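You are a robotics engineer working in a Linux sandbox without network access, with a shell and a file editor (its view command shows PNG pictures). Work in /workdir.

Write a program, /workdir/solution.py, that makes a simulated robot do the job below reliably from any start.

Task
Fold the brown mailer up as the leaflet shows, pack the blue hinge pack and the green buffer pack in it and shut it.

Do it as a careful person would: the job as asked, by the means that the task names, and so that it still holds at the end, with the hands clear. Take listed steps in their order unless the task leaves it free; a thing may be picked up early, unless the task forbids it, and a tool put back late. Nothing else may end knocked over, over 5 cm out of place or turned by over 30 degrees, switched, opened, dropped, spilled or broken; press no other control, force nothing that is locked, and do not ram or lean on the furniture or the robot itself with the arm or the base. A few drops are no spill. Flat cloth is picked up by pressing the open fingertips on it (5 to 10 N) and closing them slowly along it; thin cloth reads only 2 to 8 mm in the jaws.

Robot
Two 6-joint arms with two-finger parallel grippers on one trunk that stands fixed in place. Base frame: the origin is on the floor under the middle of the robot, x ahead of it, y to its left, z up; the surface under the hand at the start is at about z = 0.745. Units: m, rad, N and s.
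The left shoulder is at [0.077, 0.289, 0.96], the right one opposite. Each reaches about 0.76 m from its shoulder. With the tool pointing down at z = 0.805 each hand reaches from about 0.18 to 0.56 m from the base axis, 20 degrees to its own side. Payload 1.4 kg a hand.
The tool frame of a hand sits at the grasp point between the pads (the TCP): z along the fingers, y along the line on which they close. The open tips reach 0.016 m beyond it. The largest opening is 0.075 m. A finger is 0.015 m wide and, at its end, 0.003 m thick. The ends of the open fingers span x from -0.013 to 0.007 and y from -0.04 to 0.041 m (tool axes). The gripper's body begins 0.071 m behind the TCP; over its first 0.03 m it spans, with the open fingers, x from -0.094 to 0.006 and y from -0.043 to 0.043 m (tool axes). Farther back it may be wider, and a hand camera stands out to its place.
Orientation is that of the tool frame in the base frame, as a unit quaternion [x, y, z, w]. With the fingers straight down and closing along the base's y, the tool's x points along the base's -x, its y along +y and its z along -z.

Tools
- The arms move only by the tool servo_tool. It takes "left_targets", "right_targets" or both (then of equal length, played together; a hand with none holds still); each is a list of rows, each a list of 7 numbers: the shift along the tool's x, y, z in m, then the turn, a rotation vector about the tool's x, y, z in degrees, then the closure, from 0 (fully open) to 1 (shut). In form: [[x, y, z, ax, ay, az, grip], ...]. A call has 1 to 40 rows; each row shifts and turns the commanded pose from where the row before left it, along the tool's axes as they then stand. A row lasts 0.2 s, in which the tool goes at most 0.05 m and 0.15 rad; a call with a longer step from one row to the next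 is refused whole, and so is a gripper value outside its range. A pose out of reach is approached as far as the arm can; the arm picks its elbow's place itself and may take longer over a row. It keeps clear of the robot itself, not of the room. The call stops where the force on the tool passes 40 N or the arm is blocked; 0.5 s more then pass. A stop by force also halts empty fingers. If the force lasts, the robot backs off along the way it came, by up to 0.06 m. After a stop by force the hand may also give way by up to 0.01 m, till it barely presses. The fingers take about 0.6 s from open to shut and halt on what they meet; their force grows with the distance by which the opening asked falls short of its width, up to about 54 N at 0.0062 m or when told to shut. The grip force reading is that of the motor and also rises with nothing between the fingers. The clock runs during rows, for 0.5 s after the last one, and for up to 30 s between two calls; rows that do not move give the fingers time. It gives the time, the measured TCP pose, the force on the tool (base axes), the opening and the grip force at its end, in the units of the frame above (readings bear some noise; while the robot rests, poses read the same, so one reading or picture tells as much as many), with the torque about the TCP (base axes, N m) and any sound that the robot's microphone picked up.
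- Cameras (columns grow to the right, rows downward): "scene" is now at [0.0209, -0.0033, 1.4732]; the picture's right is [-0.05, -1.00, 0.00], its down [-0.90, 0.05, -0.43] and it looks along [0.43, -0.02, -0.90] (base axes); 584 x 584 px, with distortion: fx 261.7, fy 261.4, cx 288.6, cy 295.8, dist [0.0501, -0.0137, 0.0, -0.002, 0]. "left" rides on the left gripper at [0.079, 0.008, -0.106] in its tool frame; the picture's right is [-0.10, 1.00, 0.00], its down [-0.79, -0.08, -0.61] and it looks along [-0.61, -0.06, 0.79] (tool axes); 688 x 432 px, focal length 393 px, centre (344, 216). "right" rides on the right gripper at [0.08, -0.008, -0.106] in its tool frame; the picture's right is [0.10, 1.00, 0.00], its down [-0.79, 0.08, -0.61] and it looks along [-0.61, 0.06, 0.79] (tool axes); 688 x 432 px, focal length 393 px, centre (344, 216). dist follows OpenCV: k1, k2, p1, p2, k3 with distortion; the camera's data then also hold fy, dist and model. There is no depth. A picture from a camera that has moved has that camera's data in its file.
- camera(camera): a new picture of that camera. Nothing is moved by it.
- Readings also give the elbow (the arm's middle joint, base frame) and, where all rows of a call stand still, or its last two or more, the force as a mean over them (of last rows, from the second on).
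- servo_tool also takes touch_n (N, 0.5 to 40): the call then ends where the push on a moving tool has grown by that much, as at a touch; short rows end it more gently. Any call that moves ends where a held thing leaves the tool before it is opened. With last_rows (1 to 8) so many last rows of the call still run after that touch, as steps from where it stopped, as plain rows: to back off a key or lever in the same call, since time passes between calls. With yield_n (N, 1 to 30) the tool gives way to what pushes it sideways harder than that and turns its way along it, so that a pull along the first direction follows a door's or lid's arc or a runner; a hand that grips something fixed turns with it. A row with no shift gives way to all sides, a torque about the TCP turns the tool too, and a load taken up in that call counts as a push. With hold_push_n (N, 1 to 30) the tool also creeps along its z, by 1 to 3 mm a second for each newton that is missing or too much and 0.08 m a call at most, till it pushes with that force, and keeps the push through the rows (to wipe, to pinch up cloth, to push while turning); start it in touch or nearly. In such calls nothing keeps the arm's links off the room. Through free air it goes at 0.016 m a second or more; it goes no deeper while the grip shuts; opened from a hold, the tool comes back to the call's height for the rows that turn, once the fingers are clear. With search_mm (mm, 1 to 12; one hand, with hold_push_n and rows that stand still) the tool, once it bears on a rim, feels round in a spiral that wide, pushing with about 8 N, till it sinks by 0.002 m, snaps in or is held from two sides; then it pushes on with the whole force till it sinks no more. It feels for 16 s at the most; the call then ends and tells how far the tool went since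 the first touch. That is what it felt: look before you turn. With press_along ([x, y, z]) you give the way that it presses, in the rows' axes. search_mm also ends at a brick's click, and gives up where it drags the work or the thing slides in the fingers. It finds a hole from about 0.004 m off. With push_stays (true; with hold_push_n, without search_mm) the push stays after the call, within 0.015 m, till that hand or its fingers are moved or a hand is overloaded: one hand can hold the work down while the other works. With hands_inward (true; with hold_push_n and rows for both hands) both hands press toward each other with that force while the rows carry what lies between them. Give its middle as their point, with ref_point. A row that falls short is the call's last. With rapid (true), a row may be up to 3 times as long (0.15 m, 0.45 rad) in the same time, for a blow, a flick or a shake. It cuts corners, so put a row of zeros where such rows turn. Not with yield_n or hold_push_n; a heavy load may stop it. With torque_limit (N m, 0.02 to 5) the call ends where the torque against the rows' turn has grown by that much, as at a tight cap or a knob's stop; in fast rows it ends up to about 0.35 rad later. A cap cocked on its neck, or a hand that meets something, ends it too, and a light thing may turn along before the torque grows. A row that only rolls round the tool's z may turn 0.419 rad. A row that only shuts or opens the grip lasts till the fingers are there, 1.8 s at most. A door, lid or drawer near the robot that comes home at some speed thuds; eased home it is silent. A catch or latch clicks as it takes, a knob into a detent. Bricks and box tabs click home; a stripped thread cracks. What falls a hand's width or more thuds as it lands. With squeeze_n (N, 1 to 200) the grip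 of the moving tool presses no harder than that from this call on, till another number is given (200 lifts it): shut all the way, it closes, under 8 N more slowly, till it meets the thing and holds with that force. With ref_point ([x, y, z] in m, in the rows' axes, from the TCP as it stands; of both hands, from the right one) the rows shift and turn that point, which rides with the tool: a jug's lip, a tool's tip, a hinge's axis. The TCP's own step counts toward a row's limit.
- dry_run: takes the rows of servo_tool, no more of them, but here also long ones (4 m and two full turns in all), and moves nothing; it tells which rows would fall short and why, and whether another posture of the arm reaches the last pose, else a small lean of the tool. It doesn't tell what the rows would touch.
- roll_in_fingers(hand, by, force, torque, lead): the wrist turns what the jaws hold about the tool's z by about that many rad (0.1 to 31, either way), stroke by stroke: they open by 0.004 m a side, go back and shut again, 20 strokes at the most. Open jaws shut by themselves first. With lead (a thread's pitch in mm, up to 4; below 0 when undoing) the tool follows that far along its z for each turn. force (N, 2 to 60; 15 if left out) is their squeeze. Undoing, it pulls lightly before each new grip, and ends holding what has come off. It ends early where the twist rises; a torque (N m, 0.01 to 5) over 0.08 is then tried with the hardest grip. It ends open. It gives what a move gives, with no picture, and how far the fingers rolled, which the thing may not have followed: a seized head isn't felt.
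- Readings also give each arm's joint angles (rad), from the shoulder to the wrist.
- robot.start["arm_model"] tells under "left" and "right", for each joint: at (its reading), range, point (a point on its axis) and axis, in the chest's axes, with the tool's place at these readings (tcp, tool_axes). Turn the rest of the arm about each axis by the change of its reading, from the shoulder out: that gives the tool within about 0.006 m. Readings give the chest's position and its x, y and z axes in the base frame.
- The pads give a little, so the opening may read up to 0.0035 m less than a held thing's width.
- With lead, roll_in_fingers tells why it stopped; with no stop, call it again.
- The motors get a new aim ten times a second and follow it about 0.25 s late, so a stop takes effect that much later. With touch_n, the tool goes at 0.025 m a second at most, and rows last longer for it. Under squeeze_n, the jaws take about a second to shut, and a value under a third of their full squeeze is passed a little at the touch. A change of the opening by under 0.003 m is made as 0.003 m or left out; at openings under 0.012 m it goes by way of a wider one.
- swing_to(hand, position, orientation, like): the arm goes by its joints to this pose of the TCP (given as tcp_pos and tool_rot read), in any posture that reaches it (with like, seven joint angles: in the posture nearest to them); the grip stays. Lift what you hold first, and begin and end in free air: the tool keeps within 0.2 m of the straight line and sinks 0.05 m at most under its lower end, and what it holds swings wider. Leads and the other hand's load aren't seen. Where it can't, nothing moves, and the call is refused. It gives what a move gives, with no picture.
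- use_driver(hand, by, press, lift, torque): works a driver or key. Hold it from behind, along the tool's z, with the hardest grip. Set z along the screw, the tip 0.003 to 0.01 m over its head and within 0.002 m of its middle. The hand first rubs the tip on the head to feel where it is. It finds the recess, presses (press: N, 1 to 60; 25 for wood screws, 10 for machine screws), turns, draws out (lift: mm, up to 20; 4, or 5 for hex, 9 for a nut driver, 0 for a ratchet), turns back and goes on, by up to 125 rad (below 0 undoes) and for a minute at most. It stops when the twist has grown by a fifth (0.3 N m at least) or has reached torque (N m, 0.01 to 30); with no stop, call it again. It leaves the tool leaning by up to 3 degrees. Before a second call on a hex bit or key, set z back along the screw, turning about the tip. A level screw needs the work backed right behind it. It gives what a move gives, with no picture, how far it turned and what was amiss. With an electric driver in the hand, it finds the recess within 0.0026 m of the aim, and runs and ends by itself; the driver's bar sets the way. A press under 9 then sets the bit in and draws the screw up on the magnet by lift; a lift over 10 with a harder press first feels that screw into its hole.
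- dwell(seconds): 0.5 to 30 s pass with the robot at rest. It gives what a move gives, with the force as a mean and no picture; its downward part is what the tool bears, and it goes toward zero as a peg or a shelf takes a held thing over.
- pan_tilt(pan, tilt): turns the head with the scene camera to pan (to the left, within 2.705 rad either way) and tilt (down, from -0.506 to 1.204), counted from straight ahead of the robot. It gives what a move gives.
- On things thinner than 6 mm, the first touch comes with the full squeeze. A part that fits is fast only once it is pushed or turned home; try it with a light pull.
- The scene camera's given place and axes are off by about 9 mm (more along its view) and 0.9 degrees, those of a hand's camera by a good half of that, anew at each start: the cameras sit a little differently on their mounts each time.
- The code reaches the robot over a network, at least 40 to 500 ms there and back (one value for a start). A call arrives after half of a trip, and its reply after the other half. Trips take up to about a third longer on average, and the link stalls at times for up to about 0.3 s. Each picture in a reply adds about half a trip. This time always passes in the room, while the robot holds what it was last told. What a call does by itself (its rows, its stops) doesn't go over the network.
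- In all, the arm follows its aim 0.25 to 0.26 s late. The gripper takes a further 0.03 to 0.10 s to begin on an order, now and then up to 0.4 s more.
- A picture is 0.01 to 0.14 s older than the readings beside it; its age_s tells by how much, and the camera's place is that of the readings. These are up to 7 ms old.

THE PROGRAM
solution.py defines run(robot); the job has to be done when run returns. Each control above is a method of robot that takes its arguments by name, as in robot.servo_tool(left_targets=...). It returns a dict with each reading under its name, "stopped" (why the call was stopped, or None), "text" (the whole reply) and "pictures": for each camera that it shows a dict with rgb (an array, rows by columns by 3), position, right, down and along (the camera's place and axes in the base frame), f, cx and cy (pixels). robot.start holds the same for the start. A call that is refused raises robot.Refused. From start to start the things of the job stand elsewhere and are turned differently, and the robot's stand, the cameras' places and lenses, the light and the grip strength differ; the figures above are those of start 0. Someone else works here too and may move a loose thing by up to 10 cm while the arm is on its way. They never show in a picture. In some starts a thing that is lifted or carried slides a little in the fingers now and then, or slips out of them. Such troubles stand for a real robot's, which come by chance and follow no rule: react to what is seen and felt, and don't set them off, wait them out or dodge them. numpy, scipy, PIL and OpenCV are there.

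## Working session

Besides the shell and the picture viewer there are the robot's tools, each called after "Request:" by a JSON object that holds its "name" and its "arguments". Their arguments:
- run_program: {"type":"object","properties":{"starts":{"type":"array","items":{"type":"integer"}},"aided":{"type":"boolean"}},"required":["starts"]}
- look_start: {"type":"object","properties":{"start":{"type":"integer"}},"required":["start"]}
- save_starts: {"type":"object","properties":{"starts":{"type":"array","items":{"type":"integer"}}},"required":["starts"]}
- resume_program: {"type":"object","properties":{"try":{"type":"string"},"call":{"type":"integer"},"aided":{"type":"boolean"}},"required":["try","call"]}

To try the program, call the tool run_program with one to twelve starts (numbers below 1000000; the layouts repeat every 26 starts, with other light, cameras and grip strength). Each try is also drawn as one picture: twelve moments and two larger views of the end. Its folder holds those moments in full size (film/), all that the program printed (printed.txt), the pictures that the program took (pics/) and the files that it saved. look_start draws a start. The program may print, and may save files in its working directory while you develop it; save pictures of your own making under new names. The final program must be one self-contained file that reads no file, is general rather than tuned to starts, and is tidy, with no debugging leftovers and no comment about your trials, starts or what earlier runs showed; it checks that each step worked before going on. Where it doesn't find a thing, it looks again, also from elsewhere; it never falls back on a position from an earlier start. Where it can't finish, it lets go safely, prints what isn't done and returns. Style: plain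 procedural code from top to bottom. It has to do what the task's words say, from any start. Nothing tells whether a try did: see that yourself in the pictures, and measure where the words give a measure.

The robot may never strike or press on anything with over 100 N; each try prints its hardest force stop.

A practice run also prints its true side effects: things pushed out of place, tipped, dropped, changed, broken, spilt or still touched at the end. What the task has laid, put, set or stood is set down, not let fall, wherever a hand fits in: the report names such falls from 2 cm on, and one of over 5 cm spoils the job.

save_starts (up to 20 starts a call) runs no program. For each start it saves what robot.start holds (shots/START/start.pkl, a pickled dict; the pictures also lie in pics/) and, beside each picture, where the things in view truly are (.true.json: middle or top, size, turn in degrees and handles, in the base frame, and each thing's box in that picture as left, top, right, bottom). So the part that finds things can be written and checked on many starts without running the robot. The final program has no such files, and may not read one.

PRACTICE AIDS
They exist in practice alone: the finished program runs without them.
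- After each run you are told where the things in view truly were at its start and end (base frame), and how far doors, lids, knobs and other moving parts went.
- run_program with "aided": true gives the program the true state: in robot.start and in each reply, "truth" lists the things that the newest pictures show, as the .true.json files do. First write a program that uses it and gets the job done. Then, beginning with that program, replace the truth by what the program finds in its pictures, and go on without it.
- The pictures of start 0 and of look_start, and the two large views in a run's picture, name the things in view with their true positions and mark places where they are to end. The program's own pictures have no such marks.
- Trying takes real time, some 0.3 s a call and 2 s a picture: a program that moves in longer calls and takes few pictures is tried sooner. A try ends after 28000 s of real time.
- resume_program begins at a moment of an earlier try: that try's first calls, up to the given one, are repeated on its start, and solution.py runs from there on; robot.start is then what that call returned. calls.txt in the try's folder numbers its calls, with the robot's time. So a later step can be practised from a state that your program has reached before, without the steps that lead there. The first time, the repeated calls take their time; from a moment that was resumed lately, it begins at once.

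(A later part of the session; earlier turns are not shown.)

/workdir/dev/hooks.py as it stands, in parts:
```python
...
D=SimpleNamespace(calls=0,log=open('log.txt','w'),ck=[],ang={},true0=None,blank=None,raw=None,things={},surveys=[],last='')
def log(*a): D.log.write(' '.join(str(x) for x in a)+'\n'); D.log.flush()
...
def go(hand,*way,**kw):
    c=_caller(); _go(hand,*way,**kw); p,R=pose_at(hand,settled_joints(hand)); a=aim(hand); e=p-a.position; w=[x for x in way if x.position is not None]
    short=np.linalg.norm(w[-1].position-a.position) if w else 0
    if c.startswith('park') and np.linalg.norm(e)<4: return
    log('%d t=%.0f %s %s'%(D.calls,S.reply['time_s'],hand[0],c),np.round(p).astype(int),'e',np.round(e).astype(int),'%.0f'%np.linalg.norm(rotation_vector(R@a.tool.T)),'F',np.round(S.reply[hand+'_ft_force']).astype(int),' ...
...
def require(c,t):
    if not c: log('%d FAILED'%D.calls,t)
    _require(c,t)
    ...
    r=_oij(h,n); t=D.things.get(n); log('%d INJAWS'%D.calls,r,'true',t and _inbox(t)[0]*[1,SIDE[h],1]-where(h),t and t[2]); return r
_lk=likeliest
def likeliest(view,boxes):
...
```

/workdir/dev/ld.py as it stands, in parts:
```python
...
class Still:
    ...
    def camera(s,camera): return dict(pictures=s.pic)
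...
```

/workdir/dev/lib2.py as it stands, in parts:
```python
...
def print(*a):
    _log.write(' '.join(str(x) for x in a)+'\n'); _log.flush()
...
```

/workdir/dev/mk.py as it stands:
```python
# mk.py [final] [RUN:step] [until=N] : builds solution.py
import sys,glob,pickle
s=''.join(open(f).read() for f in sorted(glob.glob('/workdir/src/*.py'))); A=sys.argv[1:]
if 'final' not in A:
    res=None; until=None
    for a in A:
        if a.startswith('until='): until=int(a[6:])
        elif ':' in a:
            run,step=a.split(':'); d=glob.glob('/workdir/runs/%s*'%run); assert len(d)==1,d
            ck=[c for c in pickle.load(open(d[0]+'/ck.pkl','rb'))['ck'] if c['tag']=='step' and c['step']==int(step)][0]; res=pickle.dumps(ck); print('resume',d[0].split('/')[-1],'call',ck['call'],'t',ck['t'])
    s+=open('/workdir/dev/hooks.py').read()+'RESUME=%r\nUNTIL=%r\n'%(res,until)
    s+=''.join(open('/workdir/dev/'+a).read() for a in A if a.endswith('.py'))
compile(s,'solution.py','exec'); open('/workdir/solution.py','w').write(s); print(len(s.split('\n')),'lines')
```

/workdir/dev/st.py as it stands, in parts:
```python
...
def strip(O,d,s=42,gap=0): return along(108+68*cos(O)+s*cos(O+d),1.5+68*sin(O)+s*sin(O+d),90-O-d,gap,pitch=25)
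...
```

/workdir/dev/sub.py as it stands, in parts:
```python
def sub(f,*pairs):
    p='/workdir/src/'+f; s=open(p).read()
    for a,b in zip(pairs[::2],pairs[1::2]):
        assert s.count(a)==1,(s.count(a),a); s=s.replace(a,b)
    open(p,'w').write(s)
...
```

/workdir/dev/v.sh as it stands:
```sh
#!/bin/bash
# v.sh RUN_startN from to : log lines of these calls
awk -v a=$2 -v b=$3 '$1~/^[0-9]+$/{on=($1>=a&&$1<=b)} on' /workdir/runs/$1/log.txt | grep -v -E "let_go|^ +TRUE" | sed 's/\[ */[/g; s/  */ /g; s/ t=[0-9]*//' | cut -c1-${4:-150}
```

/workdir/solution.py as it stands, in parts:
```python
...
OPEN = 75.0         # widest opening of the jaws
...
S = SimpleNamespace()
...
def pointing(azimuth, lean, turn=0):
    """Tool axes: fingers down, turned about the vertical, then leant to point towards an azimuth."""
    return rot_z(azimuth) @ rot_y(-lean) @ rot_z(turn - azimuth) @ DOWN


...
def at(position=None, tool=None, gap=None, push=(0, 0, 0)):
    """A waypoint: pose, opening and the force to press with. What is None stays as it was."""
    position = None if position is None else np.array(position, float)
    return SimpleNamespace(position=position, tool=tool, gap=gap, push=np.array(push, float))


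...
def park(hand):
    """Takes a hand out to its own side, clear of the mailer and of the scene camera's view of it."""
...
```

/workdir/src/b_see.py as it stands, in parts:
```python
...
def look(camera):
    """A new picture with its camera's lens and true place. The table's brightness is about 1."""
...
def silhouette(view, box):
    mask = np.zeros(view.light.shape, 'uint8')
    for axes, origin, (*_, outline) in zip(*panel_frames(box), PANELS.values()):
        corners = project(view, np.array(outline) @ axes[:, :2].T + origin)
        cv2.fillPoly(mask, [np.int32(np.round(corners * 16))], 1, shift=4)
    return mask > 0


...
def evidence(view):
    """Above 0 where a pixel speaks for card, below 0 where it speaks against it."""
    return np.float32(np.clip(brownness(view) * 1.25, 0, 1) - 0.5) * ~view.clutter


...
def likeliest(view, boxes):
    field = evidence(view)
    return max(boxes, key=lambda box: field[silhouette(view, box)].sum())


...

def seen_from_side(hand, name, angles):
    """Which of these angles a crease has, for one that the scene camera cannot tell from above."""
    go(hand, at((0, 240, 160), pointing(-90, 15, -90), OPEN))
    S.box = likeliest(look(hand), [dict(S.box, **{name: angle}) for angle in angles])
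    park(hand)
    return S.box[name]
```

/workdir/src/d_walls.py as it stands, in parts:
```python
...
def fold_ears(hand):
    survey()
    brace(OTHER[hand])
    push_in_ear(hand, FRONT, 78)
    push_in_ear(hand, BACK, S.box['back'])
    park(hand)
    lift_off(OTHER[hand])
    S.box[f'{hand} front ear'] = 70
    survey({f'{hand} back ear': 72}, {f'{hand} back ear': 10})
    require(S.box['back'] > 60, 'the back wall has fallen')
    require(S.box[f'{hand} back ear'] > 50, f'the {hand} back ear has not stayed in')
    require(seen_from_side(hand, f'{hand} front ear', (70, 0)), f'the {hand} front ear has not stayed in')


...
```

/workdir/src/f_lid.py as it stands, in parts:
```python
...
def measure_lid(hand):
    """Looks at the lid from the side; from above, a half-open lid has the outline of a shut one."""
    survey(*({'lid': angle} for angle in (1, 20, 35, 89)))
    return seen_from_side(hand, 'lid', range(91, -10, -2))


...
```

```bash
cd /workdir && dev/v.sh 085_start124 84 98 170; grep -n -A12 "^89 FAILED" runs/085_start124/log.txt | cut -c1-170; dev/v.sh 085_start124 238 300 150 | grep -v "flick:1[12]"
```

```text
89 l raise_back_wall:8 [148 141 34] e [-2 0 -1] 0 F [-2 0 2] op 0 | box [14 -11 29] 4 TILT 25 B=25 lbe=19
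89 FAILED the back ear has slipped out of the jaws
98 SURVEY raise_end_walls:2 at 314 -34 4.3 moved -106 -11 q=0.53 miss=991 extra=182 Lid=1 lbe=8 
51:89 FAILED the back ear has slipped out of the jaws
52-90 t=193 l let_go:7 [ 32 142  33] e [-1  0 -1] 0 F [0 0 1] op 0  | box [-102  -11   29] 4 TILT 25 
53-91 t=194 l let_go:8 [ 32 142  33] e [-1  0 -2] 0 F [0 0 0] op 20  | box [-102  -11   29] 4 TILT 25 
54-92 t=195 r let_go:7 [-133  375  188] e [-2 -1  1] 0 F [0 0 0] op 75  | box [-102  -11   29] 4 TILT 25 
55-93 t=196 r let_go:8 [-133  375  188] e [-2 -1  1] 0 F [-1  0 -1] op 75  | box [-102  -11   29] 4 TILT 25 
56-94 t=198 l let_go:12 [ 21 196  69] e [-1  1  0] 0 F [1 0 0] op 20  | box [-102  -11   29] 4 TILT 25 
57-95 t=199 l let_go:13 [ 24 215 133] e [2 1 3] 1 F [ 0 -1 -2] op 20  | box [-102  -11   29] 4 TILT 25 
58-98 SURVEY raise_end_walls:2 at 314 -34 4.3 moved -106 -11 q=0.53 miss=991 extra=182 Lid=1 lbe=8 
59-      TRUE box [ 5  0 29] 0 TILT 25 B=25 lbe=19
60-99 t=212 r bear_on:2 [86 41 13] e [-1  1 -1] 0 F [1 0 0] op 0  | box [ 5  0 29] 0 TILT 25 
61-100 t=214 r bear_on:3 [85 41  6] e [-2  1  3] 1 F [-1  0 10] op 0  | box [ 5  0 29] 0 TILT 25 
62-101 t=216 r draw_in_blank:14 [58 37  7] e [11  1  4] 2 F [3 0 1] op 0  | box [-14  11  28] -8 TILT 24 
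63-102 t=218 r lift_off:3 [ 58  48 139] e [0 0 2] 0 F [0 0 0] op 0  | box [-14  11  28] -8 TILT 24 
238 wait 2 | box [4 4 0] 3 
239 l flick:23 [91 155 88] e [-4 0 0] 1 F [0 0 -1] op 75 | box [4 4 0] 3 
240 l bend_up_back_ear:6 [103 138 23] e [-6 2 -1] 1 F [1 0 1] op 38 | box [4 4 0] 3 lbe=1
241 l bend_up_back_ear:7 [100 137 21] e [-8 1 -3] 1 F [-1 0 1] op 0 | box [4 4 0] 3 lbe=10
242 l bend_up_back_ear:8 [106 179 95] e [-3 1 1] 0 F [0 0 -1] op 38 | box [4 4 0] 3 
242 FAILED the back ear cannot be lifted
255 SURVEY raise_end_walls:2 at 300 -23 -0.5 moved 5 1 q=0.61 miss=1012 extra=16 Lid=1 lbe=8 
256 r bear_on:2 [20 31 13] e [0 1 -1] 1 F [0 0 2] op 0 | box [-1 0 5] -0 TILT 4 
257 r bear_on:3 [20 33 1] e [0 3 -2] 1 F [0 -1 16] op 0 | box [-1 1 0] -0 
260 l flick:14 [94 125 11] e [-1 21 -1] 4 F [-2 6 4] op 73 | box [-1 1 0] -0 
262 l flick:16 [92 102 51] e [-3 8 -3] 2 F [0 2 -1] op 73 | box [-1 1 0] -0 lbe=54
264 l flick:21 [92 81 62] e [-3 6 -2] 1 F [-2 2 0] op 73 | box [-1 1 0] -0 lbe=77
265 wait 2 | box [-1 1 0] -0 
266 l flick:23 [94 156 88] e [-1 1 0] 0 F [1 0 -1] op 73 | box [-1 1 0] -0 lbe=41
267 l bend_up_back_ear:6 [106 136 24] e [-3 0 0] 0 F [-1 0 1] op 38 | box [-1 1 0] -0 
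268 l bend_up_back_ear:7 [106 136 23] e [-2 0 -1] 1 F [0 2 1] op 2 | box [-1 1 0] 1 B=2 lbe=36
269 l bend_up_back_ear:8 [109 179 94] e [1 1 0] 0 F [1 0 -1] op 38 | box [-1 1 0] 1 B=4
270 r lift_off:3 [19 41 133] e [0 -1 3] 0 F [1 2 -1] op 0 | box [-1 1 1] 1 B=6
275 SURVEY raise_end_walls:7 at 300 -24 0.2 moved -0 -0 q=0.61 miss=1022 extra=10 Lid=1 lbe=36 
276 l raise_back_wall:3 [112 136 23] e [0 1 0] 0 F [-2 0 2] op 38 | box [-1 1 1] 0 
277 l raise_back_wall:4 [112 136 24] e [0 0 0] 0 F [-2 1 1] op 2 | box [0 0 8] 1 TILT 6 
279 l raise_back_wall:8 [148 136 45] e [-6 -5 9] 4 F [0 3 5] op 2 | box [115 -2 5] -3 TILT 4 B=140 F=4 Lid=0 lbe=-12
280 wait 28 | box [-5 -2 4] -3 TILT 3 B=142
281 l raise_back_wall:14 [84 141 53] e [5 0 6] 2 F [-2 0 2] op 2 | box [17 -6 8] 6 TILT 5 B=66 F=1 lbe=14
282 r raise_front_wall:4 [-135 -30 136] e [0 0 -1] 0 F [0 -2 0] op 75 | box [4 -3 8] 3 TILT 5 
283 r raise_front_wall:6 [-136 -29 38] e [-1 1 0] 1 F [0 0 0] op 75 | box [4 -3 8] 3 TILT 5 
284 r raise_front_wall:7 [-91 -30 33] e [-1 0 -1] 0 F [-1 -1 0] op 75 | box [5 -3 8] 3 TILT 6 
285 r raise_front_wall:8 [-86 -33 38] e [4 -3 3] 1 F [-1 0 2] op 2 | box [7 -2 7] 2 TILT 5 F=40 lbe=16
286 l raise_front_wall:13 [72 141 54] e [3 -1 5] 1 F [1 1 2] op 2 | box [8 -2 9] 2 TILT 5 B=81 lbe=14
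287 l raise_front_wall:15 [71 141 53] e [2 -1 4] 1 F [1 0 -1] op 22 | box [7 -2 7] 2 TILT 6 lbe=9
288 l raise_front_wall:16 [59 205 89] e [1 0 2] 0 F [1 -1 -1] op 22 | box [7 -2 7] 2 TILT 6 
291 r raise_front_wall:23 [-72 -31 37] e [9 2 4] 3 F [-2 -3 2] op 2 | box [-9 -7 2] -3 B=77 F=101
292 r raise_front_wall:25 [-80 -29 31] e [2 1 4] 1 F [1 3 0] op 2 | box [7 -7 0] 0 F=57
293 r raise_front_wall:26 [-81 -29 30] e [1 1 3] 1 F [0 2 -1] op 22 | box [7 -7 0] 0 F=52
294 r raise_front_wall:27 [-131 -29 104] e [-1 1 1] 0 F [1 0 0] op 22 | box [7 -7 0] 0 
297 SURVEY raise_end_walls:11 at 415 -35 0.6 moved 7 -7 q=0.87 miss=1 extra=5 F=50 B=77 Lid=1 lbe=8 
== STEP 2 crease_front_wall call 297
298 SURVEY crease_front_wall:8 at 415 -35 0.6 moved -0 -0 q=0.87 miss=1 extra=5 F=50 B=77 Lid=1 lbe=8 
299 l bear_on:2 [-1 204 14] e [-1 -1 0] 0 F [0 0 1] op 0 | box [0 0 0] -0 
300 l bear_on:3 [-1 207 -1] e [-1 2 -4] 1 F [0 1 24] op 0 | box [0 0 1] -0 
```

```bash
cd /workdir && cp -r src src_085 && python3 - <<'E'
import sys
sys.path.insert(0,'dev')
from sub import *
sub('b_see.py','''def seen_from_side(hand, name, angles):
    """Which of these angles a crease has, for one that the scene camera cannot tell from above."""
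    go(hand, at((0, 240, 160), pointing(-90, 15, -90), OPEN))
    S.box = likeliest(look(hand), [dict(S.box, **{name: angle}) for angle in angles])
    park(hand)
    return S.box[name]
''','''def side_view(hand):
    """A hand camera's picture from beside the mailer, for creases that do not show from above."""
    go(hand, at((0, 240, 160), pointing(-90, 15, -90), OPEN))
    view = look(hand)
    park(hand)
    return view


def sticks_out(view, name):
    """Whether card is seen where a panel would be if it had not been folded."""
    patch = silhouette(view, dict(S.box, **{name: 0})) & ~silhouette(view, S.box)
    return evidence(view)[patch].mean() > 0.15
''')
sub('d_walls.py','''    require(seen_from_side(hand, f'{hand} front ear', (70, 0)), f'the {hand} front ear has not stayed in')
''','''    if sticks_out(side_view(hand), f'{hand} front ear'):
        S.box[f'{hand} front ear'] = 0
        raise RuntimeError(f'the {hand} front ear has not stayed in')
''')
sub('f_lid.py','''    return seen_from_side(hand, 'lid', range(91, -10, -2))
''','''    S.box = likeliest(side_view(hand), [dict(S.box, lid=angle) for angle in range(91, -10, -2)])
    return S.box['lid']
''')
s=open('dev/hooks.py').read()
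i=s.index('_lk=likeliest')
s=s[:i]+'''_so=sticks_out
def sticks_out(view,name):
    patch=silhouette(view,dict(S.box,**{name:0}))&~silhouette(view,S.box); log('%d EARCHECK'%D.calls,view.camera,'patch',patch.sum(),'mean %.2f'%evidence(view)[patch].mean(),'true',D.ang.get(view.camera[0]+'fe')); return _so(view,name)
'''
open('dev/hooks.py','w').write(s)
E
python3 dev/mk.py final; awk 'length>110' solution.py; python3 -m pyflakes solution.py; python3 -m pycodestyle --max-line-length=110 solution.py 2>&1 | head; grep -n -E "truth|open\(|print|pickle|seen_from_side" solution.py
python3 - <<'E'
import ast,re
s=open('/workdir/solution.py').read(); t=ast.parse(s)
names=[n.name for n in t.body if isinstance(n,ast.FunctionDef)]+[x.id for n in t.body if isinstance(n,ast.Assign) for tt in n.targets for x in ast.walk(tt) if isinstance(x,ast.Name)]
print('unused:',[n for n in names if len(re.findall(r'\b'+n+r'\b',s))<2], 'dups', [n for n in set(names) if names.count(n)>1])
print(re.findall(r'\n{4,}.*',s))
L=s.split('\n')
for i,l in enumerate(L):
    if l.startswith('# -----') and (L[i-1] or L[i-2] or not L[i-3]): print('spacing',i,l[-30:])
E
```

```text
1615 lines
python3.13: No module named pycodestyle
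1613:            print(f'Not done, because {trouble}:', ', '.join(name for name, *_ in STEPS[index:]))
unused: [] dups []
['\n\n\n\n# ------------------------------------------------------------------------------------- the cameras']
spacing 386 ------------------ the cameras
spacing 772 ------------ finding the packs
spacing 835 ---------- holding and lifting
spacing 1251 -------------------- the packs
spacing 1401 ---------------------- the lid
python3.13: No module named pyflakes
```

```bash
cd /workdir && python3 - <<'E'
s=open('dev/mk.py').read()
s=s.replace("s=''.join(open(f).read() for f in sorted(glob.glob('/workdir/src/*.py')))","s='\\n\\n\\n'.join(open(f).read().strip('\\n') for f in sorted(glob.glob('/workdir/src/*.py')))+'\\n'")
open('dev/mk.py','w').write(s)
E
python3 dev/mk.py final; python3 - <<'E'
import re
s=open('/workdir/solution.py').read()
print(re.findall(r'\n{4,}.*',s))
L=s.split('\n')
for i,l in enumerate(L):
    if l.startswith('# -----') and (L[i-1] or L[i-2] or not L[i-3]): print('spacing',i,l[-30:])
E
grep -n "^ *#" solution.py | grep -v -- "-----"; cp solution.py final_086.py; md5sum solution.py
```

```text
1618 lines
[]
26:# The six joints that move, and how they follow their commands.
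34:# Width, length and height of each pack, and the colour channel that stands out in it.
37:# What is known at present: the robot, its last reply, the arms, the mailer and the scene camera.
316:            # A nearly straight arm swings far for a small step, and would swerve if it were hurried.
502:# Where a hand stands to picture the blank (x from the robot, y from the blank), and how it points.
886:# Corners of the hand camera and of the gripper's body, in the tool's axes.
fc9122e76bdc286d68098c10d11c938f  solution.py
```

Request:
{"name": "run_program", "arguments": {"starts": [210,211,212,213,214,215,216,217,218,219,220,221], "aided": false}}

```text
start 210: the program ran to its end; ended at 1154 s after 431 calls; force stops 0; side effects: none; picture: runs/086_start210/film.png
truly, at the start (base frame, m): brown mailer middle [0.375, -0.025, 0.746], turned -90.0 degrees; blue hinge pack middle [0.44, 0.312, 0.755], turned 83.0 degrees; brown mailer inside top [0.379, -0.025, 0.748], turned -90.0 degrees; green buffer pack middle [0.389, -0.379, 0.754], turned -79.0 degrees; brown mailer right front ear middle [0.276, -0.16, 0.746], turned to -0.0 degrees (shut 90.0, open 0.0); brown mailer right outer wall middle [0.375, -0.167, 0.746], turned to 0.0 degrees (shut 90.0, open 0.0); brown mailer left front ear middle [0.276, 0.11, 0.746], turned to -0.0 degrees (shut 90.0, open 0.0); brown mailer right wall top middle [0.375, -0.205, 0.746], turned to 0.0 degrees (shut 90.0, open 0.0); brown mailer left outer wall middle [0.375, 0.117, 0.746], turned to 0.0 degrees (shut 90.0, open 0.0); brown mailer left wall top middle [0.375, 0.155, 0.746], turned to 0.0 degrees (shut 90.0, open 0.0); brown mailer left inner wall middle [0.375, 0.192, 0.746],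 turned to 0.0 degrees (shut 90.0, open 0.0); brown mailer right inner wall middle [0.375, -0.242, 0.746], turned to 0.0 degrees (shut 90.0, open 0.0); brown mailer front wall middle [0.275, -0.025, 0.746], turned to 0.0 degrees (shut 90.0, open 0.0); brown mailer right back ear middle [0.474, -0.16, 0.746], turned to 0.0 degrees (shut 90.0, open 0.0); brown mailer left back ear middle [0.474, 0.11, 0.746], turned to 0.0 degrees (shut 90.0, open 0.0); brown mailer back wall middle [0.476, -0.025, 0.746], turned to -0.0 degrees (shut 90.0, open 0.0)
truly, at the end (base frame, m): brown mailer left wall top middle [0.412, 0.105, 0.815], turned to 87.9 degrees (shut 90.0, open 0.0); brown mailer right wall top middle [0.411, -0.106, 0.815], turned to 89.5 degrees (shut 90.0, open 0.0); brown mailer left outer wall middle [0.412, 0.108, 0.781], turned to 89.6 degrees (shut 90.0, open 0.0); brown mailer left inner wall middle [0.411, 0.101, 0.781], turned to 91.4 degrees (shut 90.0, open 0.0); brown mailer right outer wall middle [0.411, -0.109, 0.781], turned to 89.6 degrees (shut 90.0, open 0.0); brown mailer left lid wing middle [0.412, 0.095, 0.787], turned to 93.1 degrees (shut 90.0, open 0.0); brown mailer right inner wall middle [0.411, -0.102, 0.781], turned to 89.8 degrees (shut 90.0, open 0.0); brown mailer right lid wing middle [0.411, -0.096, 0.787], turned to 92.8 degrees (shut 90.0, open 0.0); brown mailer front wall middle [0.344, 0.0, 0.78], turned to 89.2 degrees (shut 90.0, open 0.0); brown mailer lid middle [0.411, 0.0, 0.812], turned to 90.9 degrees (shut 90.0, open 0.0)
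truly, parts that move: brown mailer right front ear turns from 90 (shut) to 0 (open) degrees: -0 at the start, -2.8 to 152.3 on the way, 89.6 at the end; brown mailer right outer wall turns from 90 (shut) to 0 (open) degrees: 0 at the start, -0.1 to 90.4 on the way, 89.6 at the end; brown mailer left front ear turns from 90 (shut) to 0 (open) degrees: -0 at the start, -2.8 to 124.4 on the way, 89.6 at the end; brown mailer right wall top turns from 90 (shut) to 0 (open) degrees: 0 at the start, 0 to 96.3 on the way, 89.5 at the end; brown mailer left outer wall turns from 90 (shut) to 0 (open) degrees: 0 at the start, -0.1 to 95 on the way, 89.6 at the end; brown mailer left wall top turns from 90 (shut) to 0 (open) degrees: 0 at the start, -0.2 to 90.5 on the way, 87.9 at the end; brown mailer left inner wall turns from 90 (shut) to 0 (open) degrees: 0 at the start, 0 to 109.5 on the way, 91.4 at the end; brown mailer right inner wall turns from 90 (shut) to 0 (open) degrees: 0 at the start, 0 to 108 on the way, 89.8 at the end

start 211: the program ran to its end; ended at 1328 s after 428 calls; force stops 0; side effects: none; picture: runs/086_start211/film.png
truly, at the start (base frame, m): brown mailer middle [0.375, 0.025, 0.746], turned -90.0 degrees; blue hinge pack middle [0.428, 0.361, 0.755], turned -105.0 degrees; brown mailer inside top [0.379, 0.025, 0.748], turned -90.0 degrees; green buffer pack middle [0.412, -0.336, 0.754], turned -91.0 degrees; brown mailer left outer wall middle [0.375, 0.167, 0.746], turned to 0.0 degrees (shut 90.0, open 0.0); brown mailer left wall top middle [0.375, 0.205, 0.746], turned to 0.0 degrees (shut 90.0, open 0.0); brown mailer right front ear middle [0.276, -0.11, 0.746], turned to -0.0 degrees (shut 90.0,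 open 0.0); brown mailer right outer wall middle [0.375, -0.117, 0.746], turned to 0.0 degrees (shut 90.0, open 0.0); brown mailer left inner wall middle [0.375, 0.242, 0.746], turned to 0.0 degrees (shut 90.0, open 0.0); brown mailer left front ear middle [0.276, 0.16, 0.746], turned to -0.0 degrees (shut 90.0, open 0.0); brown mailer right wall top middle [0.375, -0.155, 0.746], turned to 0.0 degrees (shut 90.0, open 0.0); brown mailer front wall middle [0.275, 0.025, 0.746], turned to 0.0 degrees (shut 90.0, open 0.0); brown mailer right inner wall middle [0.375, -0.192, 0.746], turned to 0.0 degrees (shut 90.0, open 0.0); brown mailer left back ear middle [0.474, 0.16, 0.746], turned to 0.0 degrees (shut 90.0, open 0.0); brown mailer right back ear middle [0.474, -0.11, 0.746], turned to 0.0 degrees (shut 90.0, open 0.0); brown mailer back wall middle [0.476, 0.025, 0.746], turned to -0.0 degrees (shut 90.0, open 0.0)
truly, at the end (base frame, m): brown mailer right wall top middle [0.4, -0.115, 0.815], turned to 86.8 degrees (shut 90.0, open 0.0); brown mailer left wall top middle [0.405, 0.096, 0.814], turned to 90.6 degrees (shut 90.0, open 0.0); brown mailer right outer wall middle [0.4, -0.118, 0.781], turned to 89.6 degrees (shut 90.0, open 0.0); brown mailer right inner wall middle [0.4, -0.111, 0.781], turned to 92.5 degrees (shut 90.0, open 0.0); brown mailer right lid wing middle [0.401, -0.105, 0.787], turned to 93.1 degrees (shut 90.0, open 0.0); brown mailer left outer wall middle [0.405, 0.099, 0.781], turned to 89.6 degrees (shut 90.0, open 0.0); brown mailer left inner wall middle [0.405, 0.092, 0.781], turned to 88.8 degrees (shut 90.0, open 0.0); brown mailer left lid wing middle [0.405, 0.088, 0.787], turned to 89.1 degrees (shut 90.0, open 0.0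); brown mailer front wall middle [0.336, -0.008, 0.78], turned to 89.3 degrees (shut 90.0, open 0.0); brown mailer lid middle [0.403, -0.01, 0.812], turned to 90.9 degrees (shut 90.0, open 0.0)
truly, parts that move: brown mailer left outer wall turns from 90 (shut) to 0 (open) degrees: 0 at the start, 0 to 90.4 on the way, 89.6 at the end; brown mailer left wall top turns from 90 (shut) to 0 (open) degrees: 0 at the start, 0 to 94.1 on the way, 90.6 at the end; brown mailer right front ear turns from 90 (shut) to 0 (open) degrees: -0 at the start, -3.4 to 125 on the way, 89.6 at the end; brown mailer right outer wall turns from 90 (shut) to 0 (open) degrees: 0 at the start, -0.1 to 94.5 on the way, 89.6 at the end; brown mailer left inner wall turns from 90 (shut) to 0 (open) degrees: 0 at the start, 0 to 109.5 on the way, 88.8 at the end; brown mailer left front ear turns from 90 (shut) to 0 (open) degrees: -0 at the start, -3.4 to 150.4 on the way, 89.6 at the end; brown mailer right wall top turns from 90 (shut) to 0 (open) degrees: 0 at the start, -0.2 to 89.9 on the way, 86.8 at the end; brown mailer front wall turns from 90 (shut) to 0 (open) degrees: 0 at the start, 0 to 137.1 on the way, 89.3 at the end

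start 212: the program ran to its end; ended at 802 s after 325 calls; force stops 9, the hardest at 40 N; side effects: spares mailer right side is still touched; spares mailer right inner is still touched; picture: runs/086_start212/film.png
truly, at the start (base frame, m): brown mailer middle [0.325, 0.075, 0.746], turned -90.0 degrees; blue hinge pack middle [0.386, 0.435, 0.755], turned -170.0 degrees; brown mailer inside top [0.329, 0.075, 0.748], turned -90.0 degrees; green buffer pack middle [0.31, -0.275, 0.754], turned -87.0 degrees; brown mailer left outer wall middle [0.325, 0.217, 0.746], turned to 0.0 degrees (shut 90.0, open 0.0); brown mailer left wall top middle [0.325, 0.255, 0.746], turned to 0.0 degrees (shut 90.0, open 0.0); brown mailer left inner wall middle [0.325, 0.292, 0.746], turned to 0.0 degrees (shut 90.0, open 0.0); brown mailer left back ear middle [0.424, 0.21, 0.746], turned to 0.0 degrees (shut 90.0, open 0.0); brown mailer left front ear middle [0.226, 0.21, 0.746], turned to -0.0 degrees (shut 90.0, open 0.0); brown mailer back wall middle [0.426, 0.075, 0.746], turned to -0.0 degrees (shut 90.0, open 0.0); brown mailer front wall middle [0.225, 0.075, 0.746], turned to 0.0 degrees (shut 90.0, open 0.0); brown mailer left lid wing middle [0.526, 0.198, 0.746], turned to 0.0 degrees (shut 90.0, open 0.0); brown mailer lid middle [0.524, 0.075, 0.746], turned to 0.0 degrees (shut 90.0, open 0.0); brown mailer right inner wall middle [0.325, -0.142, 0.746], turned to 0.0 degrees (shut 90.0, open 0.0); brown mailer right outer wall middle [0.325, -0.067, 0.746], turned to 0.0 degrees (shut 90.0, open 0.0); brown mailer right back ear middle [0.424, -0.06, 0.746], turned to 0.0 degrees (shut 90.0, open 0.0)
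truly, at the end (base frame, m): brown mailer middle [0.49, 0.165, 0.748], turned -105.0 degrees; blue hinge pack middle [0.386, 0.435, 0.755], turned -170.0 degrees; brown mailer inside top [0.493, 0.164, 0.749], turned -105.0 degrees; green buffer pack middle [0.31, -0.275, 0.754], turned -87.0 degrees; brown mailer right wall top middle [0.463, 0.063, 0.815], turned to 89.6 degrees (shut 90.0, open 0.0); brown mailer right front ear middle [0.426, 0.073, 0.78], turned to 89.6 degrees (shut 90.0, open 0.0); brown mailer right inner wall middle [0.464, 0.066, 0.781], turned to 90.8 degrees (shut 90.0, open 0.0); brown mailer right outer wall middle [0.462, 0.06, 0.781], turned to 89.6 degrees (shut 90.0, open 0.0); brown mailer left inner wall middle [0.544, 0.375, 0.75], turned to 0.1 degrees (shut 90.0, open 0.0); brown mailer right back ear middle [0.499, 0.054, 0.78], turned to 89.6 degrees (shut 90.0, open 0.0); brown mailer left wall top middle [0.535, 0.339, 0.75], turned to -0.1 degrees (shut 90.0, open 0.0); brown mailer left outer wall middle [0.525, 0.303, 0.75], turned to 0.1 degrees (shut 90.0, open 0.0); brown mailer front wall middle [0.424, 0.182, 0.781], turned to 88.0 degrees (shut 90.0, open 0.0); brown mailer right lid wing middle [0.528, 0.027, 0.88], turned to -1.4 degrees (shut 90.0, open 0.0); brown mailer back wall middle [0.555, 0.148, 0.782], turned to 87.9 degrees (shut 90.0, open 0.0); brown mailer left front ear middle [0.479, 0.275, 0.783], turned to 91.3 degrees (shut 90.0, open 0.0)
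truly, parts that move: brown mailer left outer wall turns from 90 (shut) to 0 (open) degrees: 0 at the start, -0.2 to 0.9 on the way, 0.1 at the end; brown mailer left wall top turns from 90 (shut) to 0 (open) degrees: 0 at the start, -0.1 to 0.7 on the way, -0.1 at the end; brown mailer left inner wall turns from 90 (shut) to 0 (open) degrees: 0 at the start, 0 to 0.7 on the way, 0.1 at the end; brown mailer left back ear turns from 90 (shut) to 0 (open) degrees: 0 at the start, -1.1 to 156.7 on the way, 93.1 at the end; brown mailer left front ear turns from 90 (shut) to 0 (open) degrees: -0 at the start, -3.2 to 153.9 on the way, 91.3 at the end; brown mailer back wall turns from 90 (shut) to 0 (open) degrees: -0 at the start, -0 to 142.8 on the way, 87.9 at the end; brown mailer front wall turns from 90 (shut) to 0 (open) degrees: 0 at the start, 0 to 136.9 on the way, 88 at the end; brown mailer left lid wing turns from 90 (shut) to 0 (open) degrees: 0 at the start, 0 to 0 on the way, 0 at the end
Not done, because the left hand is blocked: locking the second side wall, centring the tray, packing the blue hinge pack, packing the green buffer pack, folding the tuck flap, folding in the left wing, folding in the right wing, tipping the lid, shutting the lid

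start 213: the program ran to its end; ended at 1173 s after 451 calls; force stops 0; side effects: none; picture: runs/086_start213/film.png
truly, at the start (base frame, m): brown mailer middle [0.292, 0.075, 0.746], turned -90.0 degrees; blue hinge pack middle [0.351, 0.436, 0.755], turned 17.0 degrees; brown mailer inside top [0.296, 0.075, 0.748], turned -90.0 degrees; green buffer pack middle [0.305, -0.242, 0.754], turned -79.0 degrees; brown mailer left outer wall middle [0.292, 0.218, 0.746], turned to 0.0 degrees (shut 90.0, open 0.0); brown mailer left wall top middle [0.292, 0.255, 0.746], turned to 0.0 degrees (shut 90.0, open 0.0); brown mailer right outer wall middle [0.291, -0.067, 0.746], turned to 0.0 degrees (shut 90.0, open 0.0); brown mailer left inner wall middle [0.293, 0.292, 0.746], turned to 0.0 degrees (shut 90.0, open 0.0); brown mailer right wall top middle [0.291, -0.104, 0.746], turned to 0.0 degrees (shut 90.0, open 0.0); brown mailer right front ear middle [0.192, -0.059, 0.746], turned to -0.0 degrees (shut 90.0, open 0.0); brown mailer left back ear middle [0.391, 0.21, 0.746], turned to 0.0 degrees (shut 90.0, open 0.0); brown mailer right inner wall middle [0.29, -0.141, 0.746], turned to 0.0 degrees (shut 90.0, open 0.0); brown mailer left front ear middle [0.193, 0.211, 0.746], turned to -0.0 degrees (shut 90.0, open 0.0); brown mailer right back ear middle [0.39, -0.06, 0.746], turned to 0.0 degrees (shut 90.0, open 0.0); brown mailer front wall middle [0.191, 0.076, 0.746], turned to 0.0 degrees (shut 90.0, open 0.0); brown mailer back wall middle [0.392, 0.075, 0.746], turned to -0.0 degrees (shut 90.0, open 0.0)
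truly, at the end (base frame, m): brown mailer left wall top middle [0.406, 0.097, 0.814], turned to 90.7 degrees (shut 90.0, open 0.0); brown mailer right wall top middle [0.401, -0.113, 0.815], turned to 86.1 degrees (shut 90.0, open 0.0); brown mailer left outer wall middle [0.406, 0.101, 0.781], turned to 89.6 degrees (shut 90.0, open 0.0); brown mailer right outer wall middle [0.401, -0.116, 0.781], turned to 89.6 degrees (shut 90.0, open 0.0); brown mailer left inner wall middle [0.406, 0.094, 0.781], turned to 88.7 degrees (shut 90.0, open 0.0); brown mailer right inner wall middle [0.401, -0.109, 0.781], turned to 93.2 degrees (shut 90.0, open 0.0); brown mailer left lid wing middle [0.406, 0.088, 0.787], turned to 93.3 degrees (shut 90.0, open 0.0); brown mailer right lid wing middle [0.401, -0.103, 0.787], turned to 93.6 degrees (shut 90.0, open 0.0); brown mailer front wall middle [0.337, -0.006, 0.78], turned to 89.3 degrees (shut 90.0, open 0.0); brown mailer lid middle [0.404, -0.008, 0.812], turned to 90.9 degrees (shut 90.0, open 0.0)
truly, parts that move: brown mailer left outer wall turns from 90 (shut) to 0 (open) degrees: 0 at the start, 0 to 90.4 on the way, 89.6 at the end; brown mailer left wall top turns from 90 (shut) to 0 (open) degrees: 0 at the start, 0 to 94.7 on the way, 90.7 at the end; brown mailer right outer wall turns from 90 (shut) to 0 (open) degrees: 0 at the start, -0.1 to 95.3 on the way, 89.6 at the end; brown mailer left inner wall turns from 90 (shut) to 0 (open) degrees: 0 at the start, -0.1 to 109.8 on the way, 88.7 at the end; brown mailer right wall top turns from 90 (shut) to 0 (open) degrees: 0 at the start, -0.3 to 89.6 on the way, 86.1 at the end; brown mailer right front ear turns from 90 (shut) to 0 (open) degrees: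 -0 at the start, -3.7 to 121.6 on the way, 89.6 at the end; brown mailer left back ear turns from 90 (shut) to 0 (open) degrees: 0 at the start, -1 to 154.7 on the way, 89.6 at the end; brown mailer right inner wall turns from 90 (shut) to 0 (open) degrees: 0 at the start, 0 to 110 on the way, 93.2 at the end

start 214: the program ran to its end; ended at 1215 s after 451 calls; force stops 0; side effects: none; picture: runs/086_start214/film.png
truly, at the start (base frame, m): brown mailer middle [0.375, -0.075, 0.746], turned -90.0 degrees; blue hinge pack middle [0.377, 0.276, 0.755], turned -119.0 degrees; brown mailer inside top [0.379, -0.075, 0.748], turned -90.0 degrees; green buffer pack middle [0.406, -0.422, 0.754], turned -82.0 degrees; brown mailer right outer wall middle [0.375, -0.217, 0.746], turned to 0.0 degrees (shut 90.0, open 0.0); brown mailer right wall top middle [0.375, -0.255, 0.746], turned to 0.0 degrees (shut 90.0, open 0.0); brown mailer left front ear middle [0.276, 0.06, 0.746], turned to -0.0 degrees (shut 90.0, open 0.0); brown mailer right inner wall middle [0.375, -0.292, 0.746], turned to 0.0 degrees (shut 90.0, open 0.0); brown mailer right front ear middle [0.276, -0.21, 0.746], turned to -0.0 degrees (shut 90.0, open 0.0); brown mailer front wall middle [0.275, -0.075, 0.746], turned to 0.0 degrees (shut 90.0, open 0.0); brown mailer right back ear middle [0.474, -0.21, 0.746], turned to 0.0 degrees (shut 90.0, open 0.0); brown mailer left outer wall middle [0.375, 0.067, 0.746], turned to 0.0 degrees (shut 90.0, open 0.0); brown mailer left wall top middle [0.375, 0.105, 0.746], turned to 0.0 degrees (shut 90.0, open 0.0); brown mailer left inner wall middle [0.375, 0.142, 0.746], turned to 0.0 degrees (shut 90.0, open 0.0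); brown mailer back wall middle [0.476, -0.075, 0.746], turned to -0.0 degrees (shut 90.0, open 0.0); brown mailer left back ear middle [0.474, 0.06, 0.746], turned to 0.0 degrees (shut 90.0, open 0.0)
truly, at the end (base frame, m): brown mailer right wall top middle [0.42, -0.094, 0.815], turned to 90.3 degrees (shut 90.0, open 0.0); brown mailer left wall top middle [0.41, 0.116, 0.815], turned to 87.4 degrees (shut 90.0, open 0.0); brown mailer right outer wall middle [0.421, -0.097, 0.781], turned to 89.6 degrees (shut 90.0, open 0.0); brown mailer left outer wall middle [0.41, 0.12, 0.781], turned to 89.6 degrees (shut 90.0, open 0.0); brown mailer right inner wall middle [0.42, -0.09, 0.781], turned to 89.1 degrees (shut 90.0, open 0.0); brown mailer right lid wing middle [0.42, -0.086, 0.787], turned to 90.1 degrees (shut 90.0, open 0.0); brown mailer left inner wall middle [0.41, 0.113, 0.781], turned to 92.0 degrees (shut 90.0, open 0.0); brown mailer left lid wing middle [0.41, 0.107, 0.787], turned to 91.7 degrees (shut 90.0, open 0.0); brown mailer front wall middle [0.348, 0.008, 0.78], turned to 89.2 degrees (shut 90.0, open 0.0); brown mailer lid middle [0.415, 0.011, 0.812], turned to 90.9 degrees (shut 90.0, open 0.0)
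truly, parts that move: brown mailer right outer wall turns from 90 (shut) to 0 (open) degrees: 0 at the start, -0.1 to 90.4 on the way, 89.6 at the end; brown mailer right wall top turns from 90 (shut) to 0 (open) degrees: 0 at the start, 0 to 96.1 on the way, 90.3 at the end; brown mailer left front ear turns from 90 (shut) to 0 (open) degrees: -0 at the start, -3.9 to 124.9 on the way, 89.6 at the end; brown mailer right inner wall turns from 90 (shut) to 0 (open) degrees: 0 at the start, 0 to 109.1 on the way, 89.1 at the end; brown mailer right front ear turns from 90 (shut) to 0 (open) degrees: -0 at the start, -3.9 to 154.4 on the way, 89.6 at the end; brown mailer front wall turns from 90 (shut) to 0 (open) degrees: 0 at the start, 0 to 137.4 on the way, 89.2 at the end; brown mailer right back ear turns from 90 (shut) to 0 (open) degrees: 0 at the start, -0.9 to 155.7 on the way, 89.6 at the end; brown mailer left outer wall turns from 90 (shut) to 0 (open) degrees: 0 at the start, -0.1 to 95.3 on the way, 89.6 at the end

start 215: the program ran to its end; ended at 1329 s after 459 calls; force stops 0; side effects: none; picture: runs/086_start215/film.png
truly, at the start (base frame, m): brown mailer middle [0.425, 0.025, 0.746], turned -90.0 degrees; blue hinge pack middle [0.427, 0.366, 0.755], turned -179.0 degrees; brown mailer inside top [0.429, 0.025, 0.748], turned -90.0 degrees; green buffer pack middle [0.433, -0.329, 0.754], turned -121.0 degrees; brown mailer left front ear middle [0.326, 0.16, 0.746], turned to -0.0 degrees (shut 90.0, open 0.0); brown mailer right front ear middle [0.326, -0.11, 0.746], turned to -0.0 degrees (shut 90.0, open 0.0); brown mailer front wall middle [0.325, 0.025, 0.746], turned to 0.0 degrees (shut 90.0, open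 0.0); brown mailer left outer wall middle [0.425, 0.167, 0.746], turned to 0.0 degrees (shut 90.0, open 0.0); brown mailer right wall top middle [0.425, -0.155, 0.746], turned to 0.0 degrees (shut 90.0, open 0.0); brown mailer right outer wall middle [0.425, -0.117, 0.746], turned to 0.0 degrees (shut 90.0, open 0.0); brown mailer right inner wall middle [0.425, -0.192, 0.746], turned to 0.0 degrees (shut 90.0, open 0.0); brown mailer left wall top middle [0.425, 0.205, 0.746], turned to 0.0 degrees (shut 90.0, open 0.0); brown mailer left inner wall middle [0.425, 0.242, 0.746], turned to 0.0 degrees (shut 90.0, open 0.0); brown mailer left back ear middle [0.524, 0.16, 0.746], turned to 0.0 degrees (shut 90.0, open 0.0); brown mailer right back ear middle [0.524, -0.11, 0.746], turned to 0.0 degrees (shut 90.0, open 0.0); brown mailer back wall middle [0.526, 0.025, 0.746], turned to -0.0 degrees (shut 90.0, open 0.0)
truly, at the end (base frame, m): brown mailer left wall top middle [0.426, 0.104, 0.815], turned to 89.4 degrees (shut 90.0, open 0.0); brown mailer right wall top middle [0.43, -0.107, 0.815], turned to 87.3 degrees (shut 90.0, open 0.0); brown mailer left outer wall middle [0.426, 0.107, 0.781], turned to 89.6 degrees (shut 90.0, open 0.0); brown mailer right outer wall middle [0.43, -0.11, 0.781], turned to 89.6 degrees (shut 90.0, open 0.0); brown mailer left inner wall middle [0.426, 0.1, 0.781], turned to 89.9 degrees (shut 90.0, open 0.0); brown mailer left lid wing middle [0.427, 0.094, 0.787], turned to 92.9 degrees (shut 90.0, open 0.0); brown mailer right inner wall middle [0.43, -0.103, 0.781], turned to 92.1 degrees (shut 90.0, open 0.0); brown mailer right lid wing middle [0.43, -0.098, 0.787], turned to 90.2 degrees (shut 90.0, open 0.0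); brown mailer front wall middle [0.361, -0.003, 0.78], turned to 89.2 degrees (shut 90.0, open 0.0); brown mailer lid middle [0.428, -0.001, 0.812], turned to 90.9 degrees (shut 90.0, open 0.0)
truly, parts that move: brown mailer left front ear turns from 90 (shut) to 0 (open) degrees: -0 at the start, -2.7 to 154.4 on the way, 89.6 at the end; brown mailer right front ear turns from 90 (shut) to 0 (open) degrees: -0 at the start, -2.7 to 124 on the way, 89.6 at the end; brown mailer front wall turns from 90 (shut) to 0 (open) degrees: 0 at the start, 0 to 136.5 on the way, 89.2 at the end; brown mailer left outer wall turns from 90 (shut) to 0 (open) degrees: 0 at the start, 0 to 90.4 on the way, 89.6 at the end; brown mailer right wall top turns from 90 (shut) to 0 (open) degrees: 0 at the start, -0.2 to 91.1 on the way, 87.3 at the end; brown mailer right outer wall turns from 90 (shut) to 0 (open) degrees: 0 at the start, -0.1 to 95 on the way, 89.6 at the end; brown mailer right inner wall turns from 90 (shut) to 0 (open) degrees: 0 at the start, 0 to 112.1 on the way, 92.1 at the end; brown mailer left wall top turns from 90 (shut) to 0 (open) degrees: 0 at the start, 0 to 96.5 on the way, 89.4 at the end

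start 216: the program ran to its end; ended at 1264 s after 434 calls; force stops 0; side effects: none; picture: runs/086_start216/film.png
truly, at the start (base frame, m): brown mailer middle [0.375, -0.025, 0.746], turned -90.0 degrees; blue hinge pack middle [0.415, 0.324, 0.755], turned 0.0 degrees; brown mailer inside top [0.379, -0.025, 0.748], turned -90.0 degrees; green buffer pack middle [0.36, -0.349, 0.754], turned -101.0 degrees; brown mailer left front ear middle [0.276, 0.11, 0.746], turned to -0.0 degrees (shut 90.0, open 0.0); brown mailer left outer wall middle [0.375, 0.117, 0.746], turned to 0.0 degrees (shut 90.0, open 0.0); brown mailer left wall top middle [0.375, 0.155, 0.746], turned to 0.0 degrees (shut 90.0, open 0.0); brown mailer front wall middle [0.275, -0.025, 0.746], turned to 0.0 degrees (shut 90.0, open 0.0); brown mailer left inner wall middle [0.375, 0.192, 0.746], turned to 0.0 degrees (shut 90.0, open 0.0); brown mailer right front ear middle [0.276, -0.16, 0.746], turned to -0.0 degrees (shut 90.0, open 0.0); brown mailer right outer wall middle [0.375, -0.167, 0.746], turned to 0.0 degrees (shut 90.0, open 0.0); brown mailer left back ear middle [0.474, 0.11, 0.746], turned to 0.0 degrees (shut 90.0, open 0.0); brown mailer right wall top middle [0.375, -0.205, 0.746], turned to 0.0 degrees (shut 90.0, open 0.0); brown mailer right inner wall middle [0.375, -0.242, 0.746], turned to 0.0 degrees (shut 90.0, open 0.0); brown mailer back wall middle [0.476, -0.025, 0.746], turned to -0.0 degrees (shut 90.0, open 0.0); brown mailer right back ear middle [0.474, -0.16, 0.746], turned to 0.0 degrees (shut 90.0, open 0.0)
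truly, at the end (base frame, m): brown mailer right wall top middle [0.414, -0.099, 0.815], turned to 88.9 degrees (shut 90.0, open 0.0); brown mailer left wall top middle [0.408, 0.111, 0.815], turned to 87.1 degrees (shut 90.0, open 0.0); brown mailer right outer wall middle [0.415, -0.103, 0.781], turned to 89.6 degrees (shut 90.0, open 0.0); brown mailer right inner wall middle [0.414, -0.095, 0.781], turned to 90.5 degrees (shut 90.0, open 0.0); brown mailer left outer wall middle [0.408, 0.114, 0.781], turned to 89.6 degrees (shut 90.0, open 0.0); brown mailer right lid wing middle [0.414, -0.09, 0.787], turned to 92.2 degrees (shut 90.0, open 0.0); brown mailer left inner wall middle [0.408, 0.107, 0.781], turned to 92.3 degrees (shut 90.0, open 0.0); brown mailer left lid wing middle [0.408, 0.102, 0.787], turned to 92.7 degrees (shut 90.0, open 0.0); brown mailer front wall middle [0.344, 0.004, 0.78], turned to 89.2 degrees (shut 90.0, open 0.0); brown mailer lid middle [0.411, 0.006, 0.812], turned to 90.8 degrees (shut 90.0, open 0.0)
truly, parts that move: brown mailer left front ear turns from 90 (shut) to 0 (open) degrees: -0 at the start, -3.8 to 125.2 on the way, 89.6 at the end; brown mailer left outer wall turns from 90 (shut) to 0 (open) degrees: 0 at the start, -0.1 to 95.3 on the way, 89.6 at the end; brown mailer left wall top turns from 90 (shut) to 0 (open) degrees: 0 at the start, -0.3 to 89.8 on the way, 87.1 at the end; brown mailer front wall turns from 90 (shut) to 0 (open) degrees: 0 at the start, 0 to 137.3 on the way, 89.2 at the end; brown mailer left inner wall turns from 90 (shut) to 0 (open) degrees: 0 at the start, 0 to 112 on the way, 92.3 at the end; brown mailer right front ear turns from 90 (shut) to 0 (open) degrees: -0 at the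 start, -3.8 to 155 on the way, 89.6 at the end; brown mailer right outer wall turns from 90 (shut) to 0 (open) degrees: 0 at the start, -0.1 to 90.4 on the way, 89.6 at the end; brown mailer left back ear turns from 90 (shut) to 0 (open) degrees: 0 at the start, -13.6 to 127.9 on the way, 89.6 at the end

start 217: the program ran to its end; ended at 1263 s after 456 calls; force stops 0; side effects: none; picture: runs/086_start217/film.png
truly, at the start (base frame, m): brown mailer middle [0.425, -0.025, 0.746], turned -90.0 degrees; blue hinge pack middle [0.4, 0.334, 0.755], turned 59.0 degrees; brown mailer inside top [0.429, -0.025, 0.748], turned -90.0 degrees; green buffer pack middle [0.457, -0.368, 0.754], turned -97.0 degrees; brown mailer right inner wall middle [0.425, -0.242, 0.746], turned to 0.0 degrees (shut 90.0, open 0.0); brown mailer left inner wall middle [0.425, 0.192, 0.746], turned to 0.0 degrees (shut 90.0, open 0.0); brown mailer right wall top middle [0.425, -0.205, 0.746], turned to 0.0 degrees (shut 90.0, open 0.0); brown mailer right front ear middle [0.326, -0.16, 0.746], turned to -0.0 degrees (shut 90.0, open 0.0); brown mailer left wall top middle [0.425, 0.155, 0.746], turned to 0.0 degrees (shut 90.0, open 0.0); brown mailer right outer wall middle [0.425, -0.167, 0.746], turned to 0.0 degrees (shut 90.0, open 0.0); brown mailer left front ear middle [0.326, 0.11, 0.746], turned to -0.0 degrees (shut 90.0, open 0.0); brown mailer left outer wall middle [0.425, 0.117, 0.746], turned to 0.0 degrees (shut 90.0, open 0.0)
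truly, at the end (base frame, m): brown mailer left wall top middle [0.431, 0.092, 0.815], turned to 88.4 degrees (shut 90.0, open 0.0); brown mailer left outer wall middle [0.431, 0.096, 0.781], turned to 89.6 degrees (shut 90.0, open 0.0); brown mailer left inner wall middle [0.432, 0.089, 0.781], turned to 91.0 degrees (shut 90.0, open 0.0); brown mailer right front ear middle [0.398, -0.118, 0.78], turned to 89.6 degrees (shut 90.0, open 0.0); brown mailer right wall top middle [0.435, -0.118, 0.815], turned to 90.4 degrees (shut 90.0, open 0.0); brown mailer left lid wing middle [0.432, 0.083, 0.787], turned to 93.0 degrees (shut 90.0, open 0.0); brown mailer right outer wall middle [0.435, -0.121, 0.781], turned to 89.6 degrees (shut 90.0, open 0.0); brown mailer right inner wall middle [0.435, -0.114, 0.781], turned to 89.0 degrees (shut 90.0, open 0.0); brown mailer right lid wing middle [0.434, -0.11, 0.787], turned to 89.1 degrees (shut 90.0, open 0.0); brown mailer front wall middle [0.366, -0.014, 0.78], turned to 89.3 degrees (shut 90.0, open 0.0); brown mailer lid middle [0.433, -0.013, 0.812], turned to 90.9 degrees (shut 90.0, open 0.0)
truly, parts that move: brown mailer right inner wall turns from 90 (shut) to 0 (open) degrees: 0 at the start, 0 to 107.5 on the way, 89 at the end; brown mailer left inner wall turns from 90 (shut) to 0 (open) degrees: 0 at the start, 0 to 105.3 on the way, 91 at the end; brown mailer right wall top turns from 90 (shut) to 0 (open) degrees: 0 at the start, 0 to 93.9 on the way, 90.4 at the end; brown mailer right front ear turns from 90 (shut) to 0 (open) degrees: -0 at the start, -2.8 to 152.1 on the way, 89.6 at the end; brown mailer left wall top turns from 90 (shut) to 0 (open) degrees: 0 at the start, -0.2 to 90.6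 on the way, 88.4 at the end; brown mailer right outer wall turns from 90 (shut) to 0 (open) degrees: 0 at the start, 0 to 90.4 on the way, 89.6 at the end; brown mailer left front ear turns from 90 (shut) to 0 (open) degrees: -0 at the start, -2.8 to 125.6 on the way, 89.6 at the end; brown mailer left outer wall turns from 90 (shut) to 0 (open) degrees: 0 at the start, 0 to 95.1 on the way, 89.6 at the end

start 218: the program ran to its end; ended at 1176 s after 451 calls; force stops 0; side effects: none; picture: runs/086_start218/film.png
truly, at the start (base frame, m): brown mailer middle [0.375, -0.025, 0.746], turned -90.0 degrees; blue hinge pack middle [0.356, 0.336, 0.755], turned -169.0 degrees; brown mailer inside top [0.379, -0.025, 0.748], turned -90.0 degrees; green buffer pack middle [0.397, -0.375, 0.754], turned -105.0 degrees; brown mailer left front ear middle [0.276, 0.11, 0.746], turned to -0.0 degrees (shut 90.0, open 0.0); brown mailer left outer wall middle [0.375, 0.117, 0.746], turned to 0.0 degrees (shut 90.0, open 0.0); brown mailer left wall top middle [0.375, 0.155, 0.746], turned to 0.0 degrees (shut 90.0, open 0.0); brown mailer left inner wall middle [0.375, 0.192, 0.746], turned to 0.0 degrees (shut 90.0, open 0.0); brown mailer front wall middle [0.275, -0.025, 0.746], turned to 0.0 degrees (shut 90.0, open 0.0); brown mailer left back ear middle [0.474, 0.11, 0.746], turned to 0.0 degrees (shut 90.0, open 0.0); brown mailer back wall middle [0.476, -0.025, 0.746], turned to -0.0 degrees (shut 90.0, open 0.0); brown mailer right front ear middle [0.276, -0.16, 0.746], turned to -0.0 degrees (shut 90.0, open 0.0); brown mailer right inner wall middle [0.375, -0.242, 0.746], turned to 0.0 degrees (shut 90.0, open 0.0); brown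 mailer left lid wing middle [0.576, 0.098, 0.746], turned to 0.0 degrees (shut 90.0, open 0.0); brown mailer right outer wall middle [0.375, -0.167, 0.746], turned to 0.0 degrees (shut 90.0, open 0.0); brown mailer lid middle [0.574, -0.025, 0.746], turned to 0.0 degrees (shut 90.0, open 0.0)
truly, at the end (base frame, m): brown mailer left wall top middle [0.41, 0.123, 0.815], turned to 85.8 degrees (shut 90.0, open 0.0); brown mailer right wall top middle [0.417, -0.088, 0.815], turned to 88.6 degrees (shut 90.0, open 0.0); brown mailer left outer wall middle [0.41, 0.126, 0.781], turned to 89.6 degrees (shut 90.0, open 0.0); brown mailer right outer wall middle [0.417, -0.091, 0.781], turned to 89.6 degrees (shut 90.0, open 0.0); brown mailer left inner wall middle [0.41, 0.119, 0.781], turned to 93.6 degrees (shut 90.0, open 0.0); brown mailer left lid wing middle [0.411, 0.113, 0.787], turned to 93.0 degrees (shut 90.0, open 0.0); brown mailer right inner wall middle [0.417, -0.084, 0.781], turned to 90.8 degrees (shut 90.0, open 0.0); brown mailer right lid wing middle [0.417, -0.078, 0.787], turned to 92.5 degrees (shut 90.0, open 0.0); brown mailer front wall middle [0.347, 0.015, 0.78], turned to 89.2 degrees (shut 90.0, open 0.0); brown mailer lid middle [0.414, 0.018, 0.812], turned to 90.9 degrees (shut 90.0, open 0.0)
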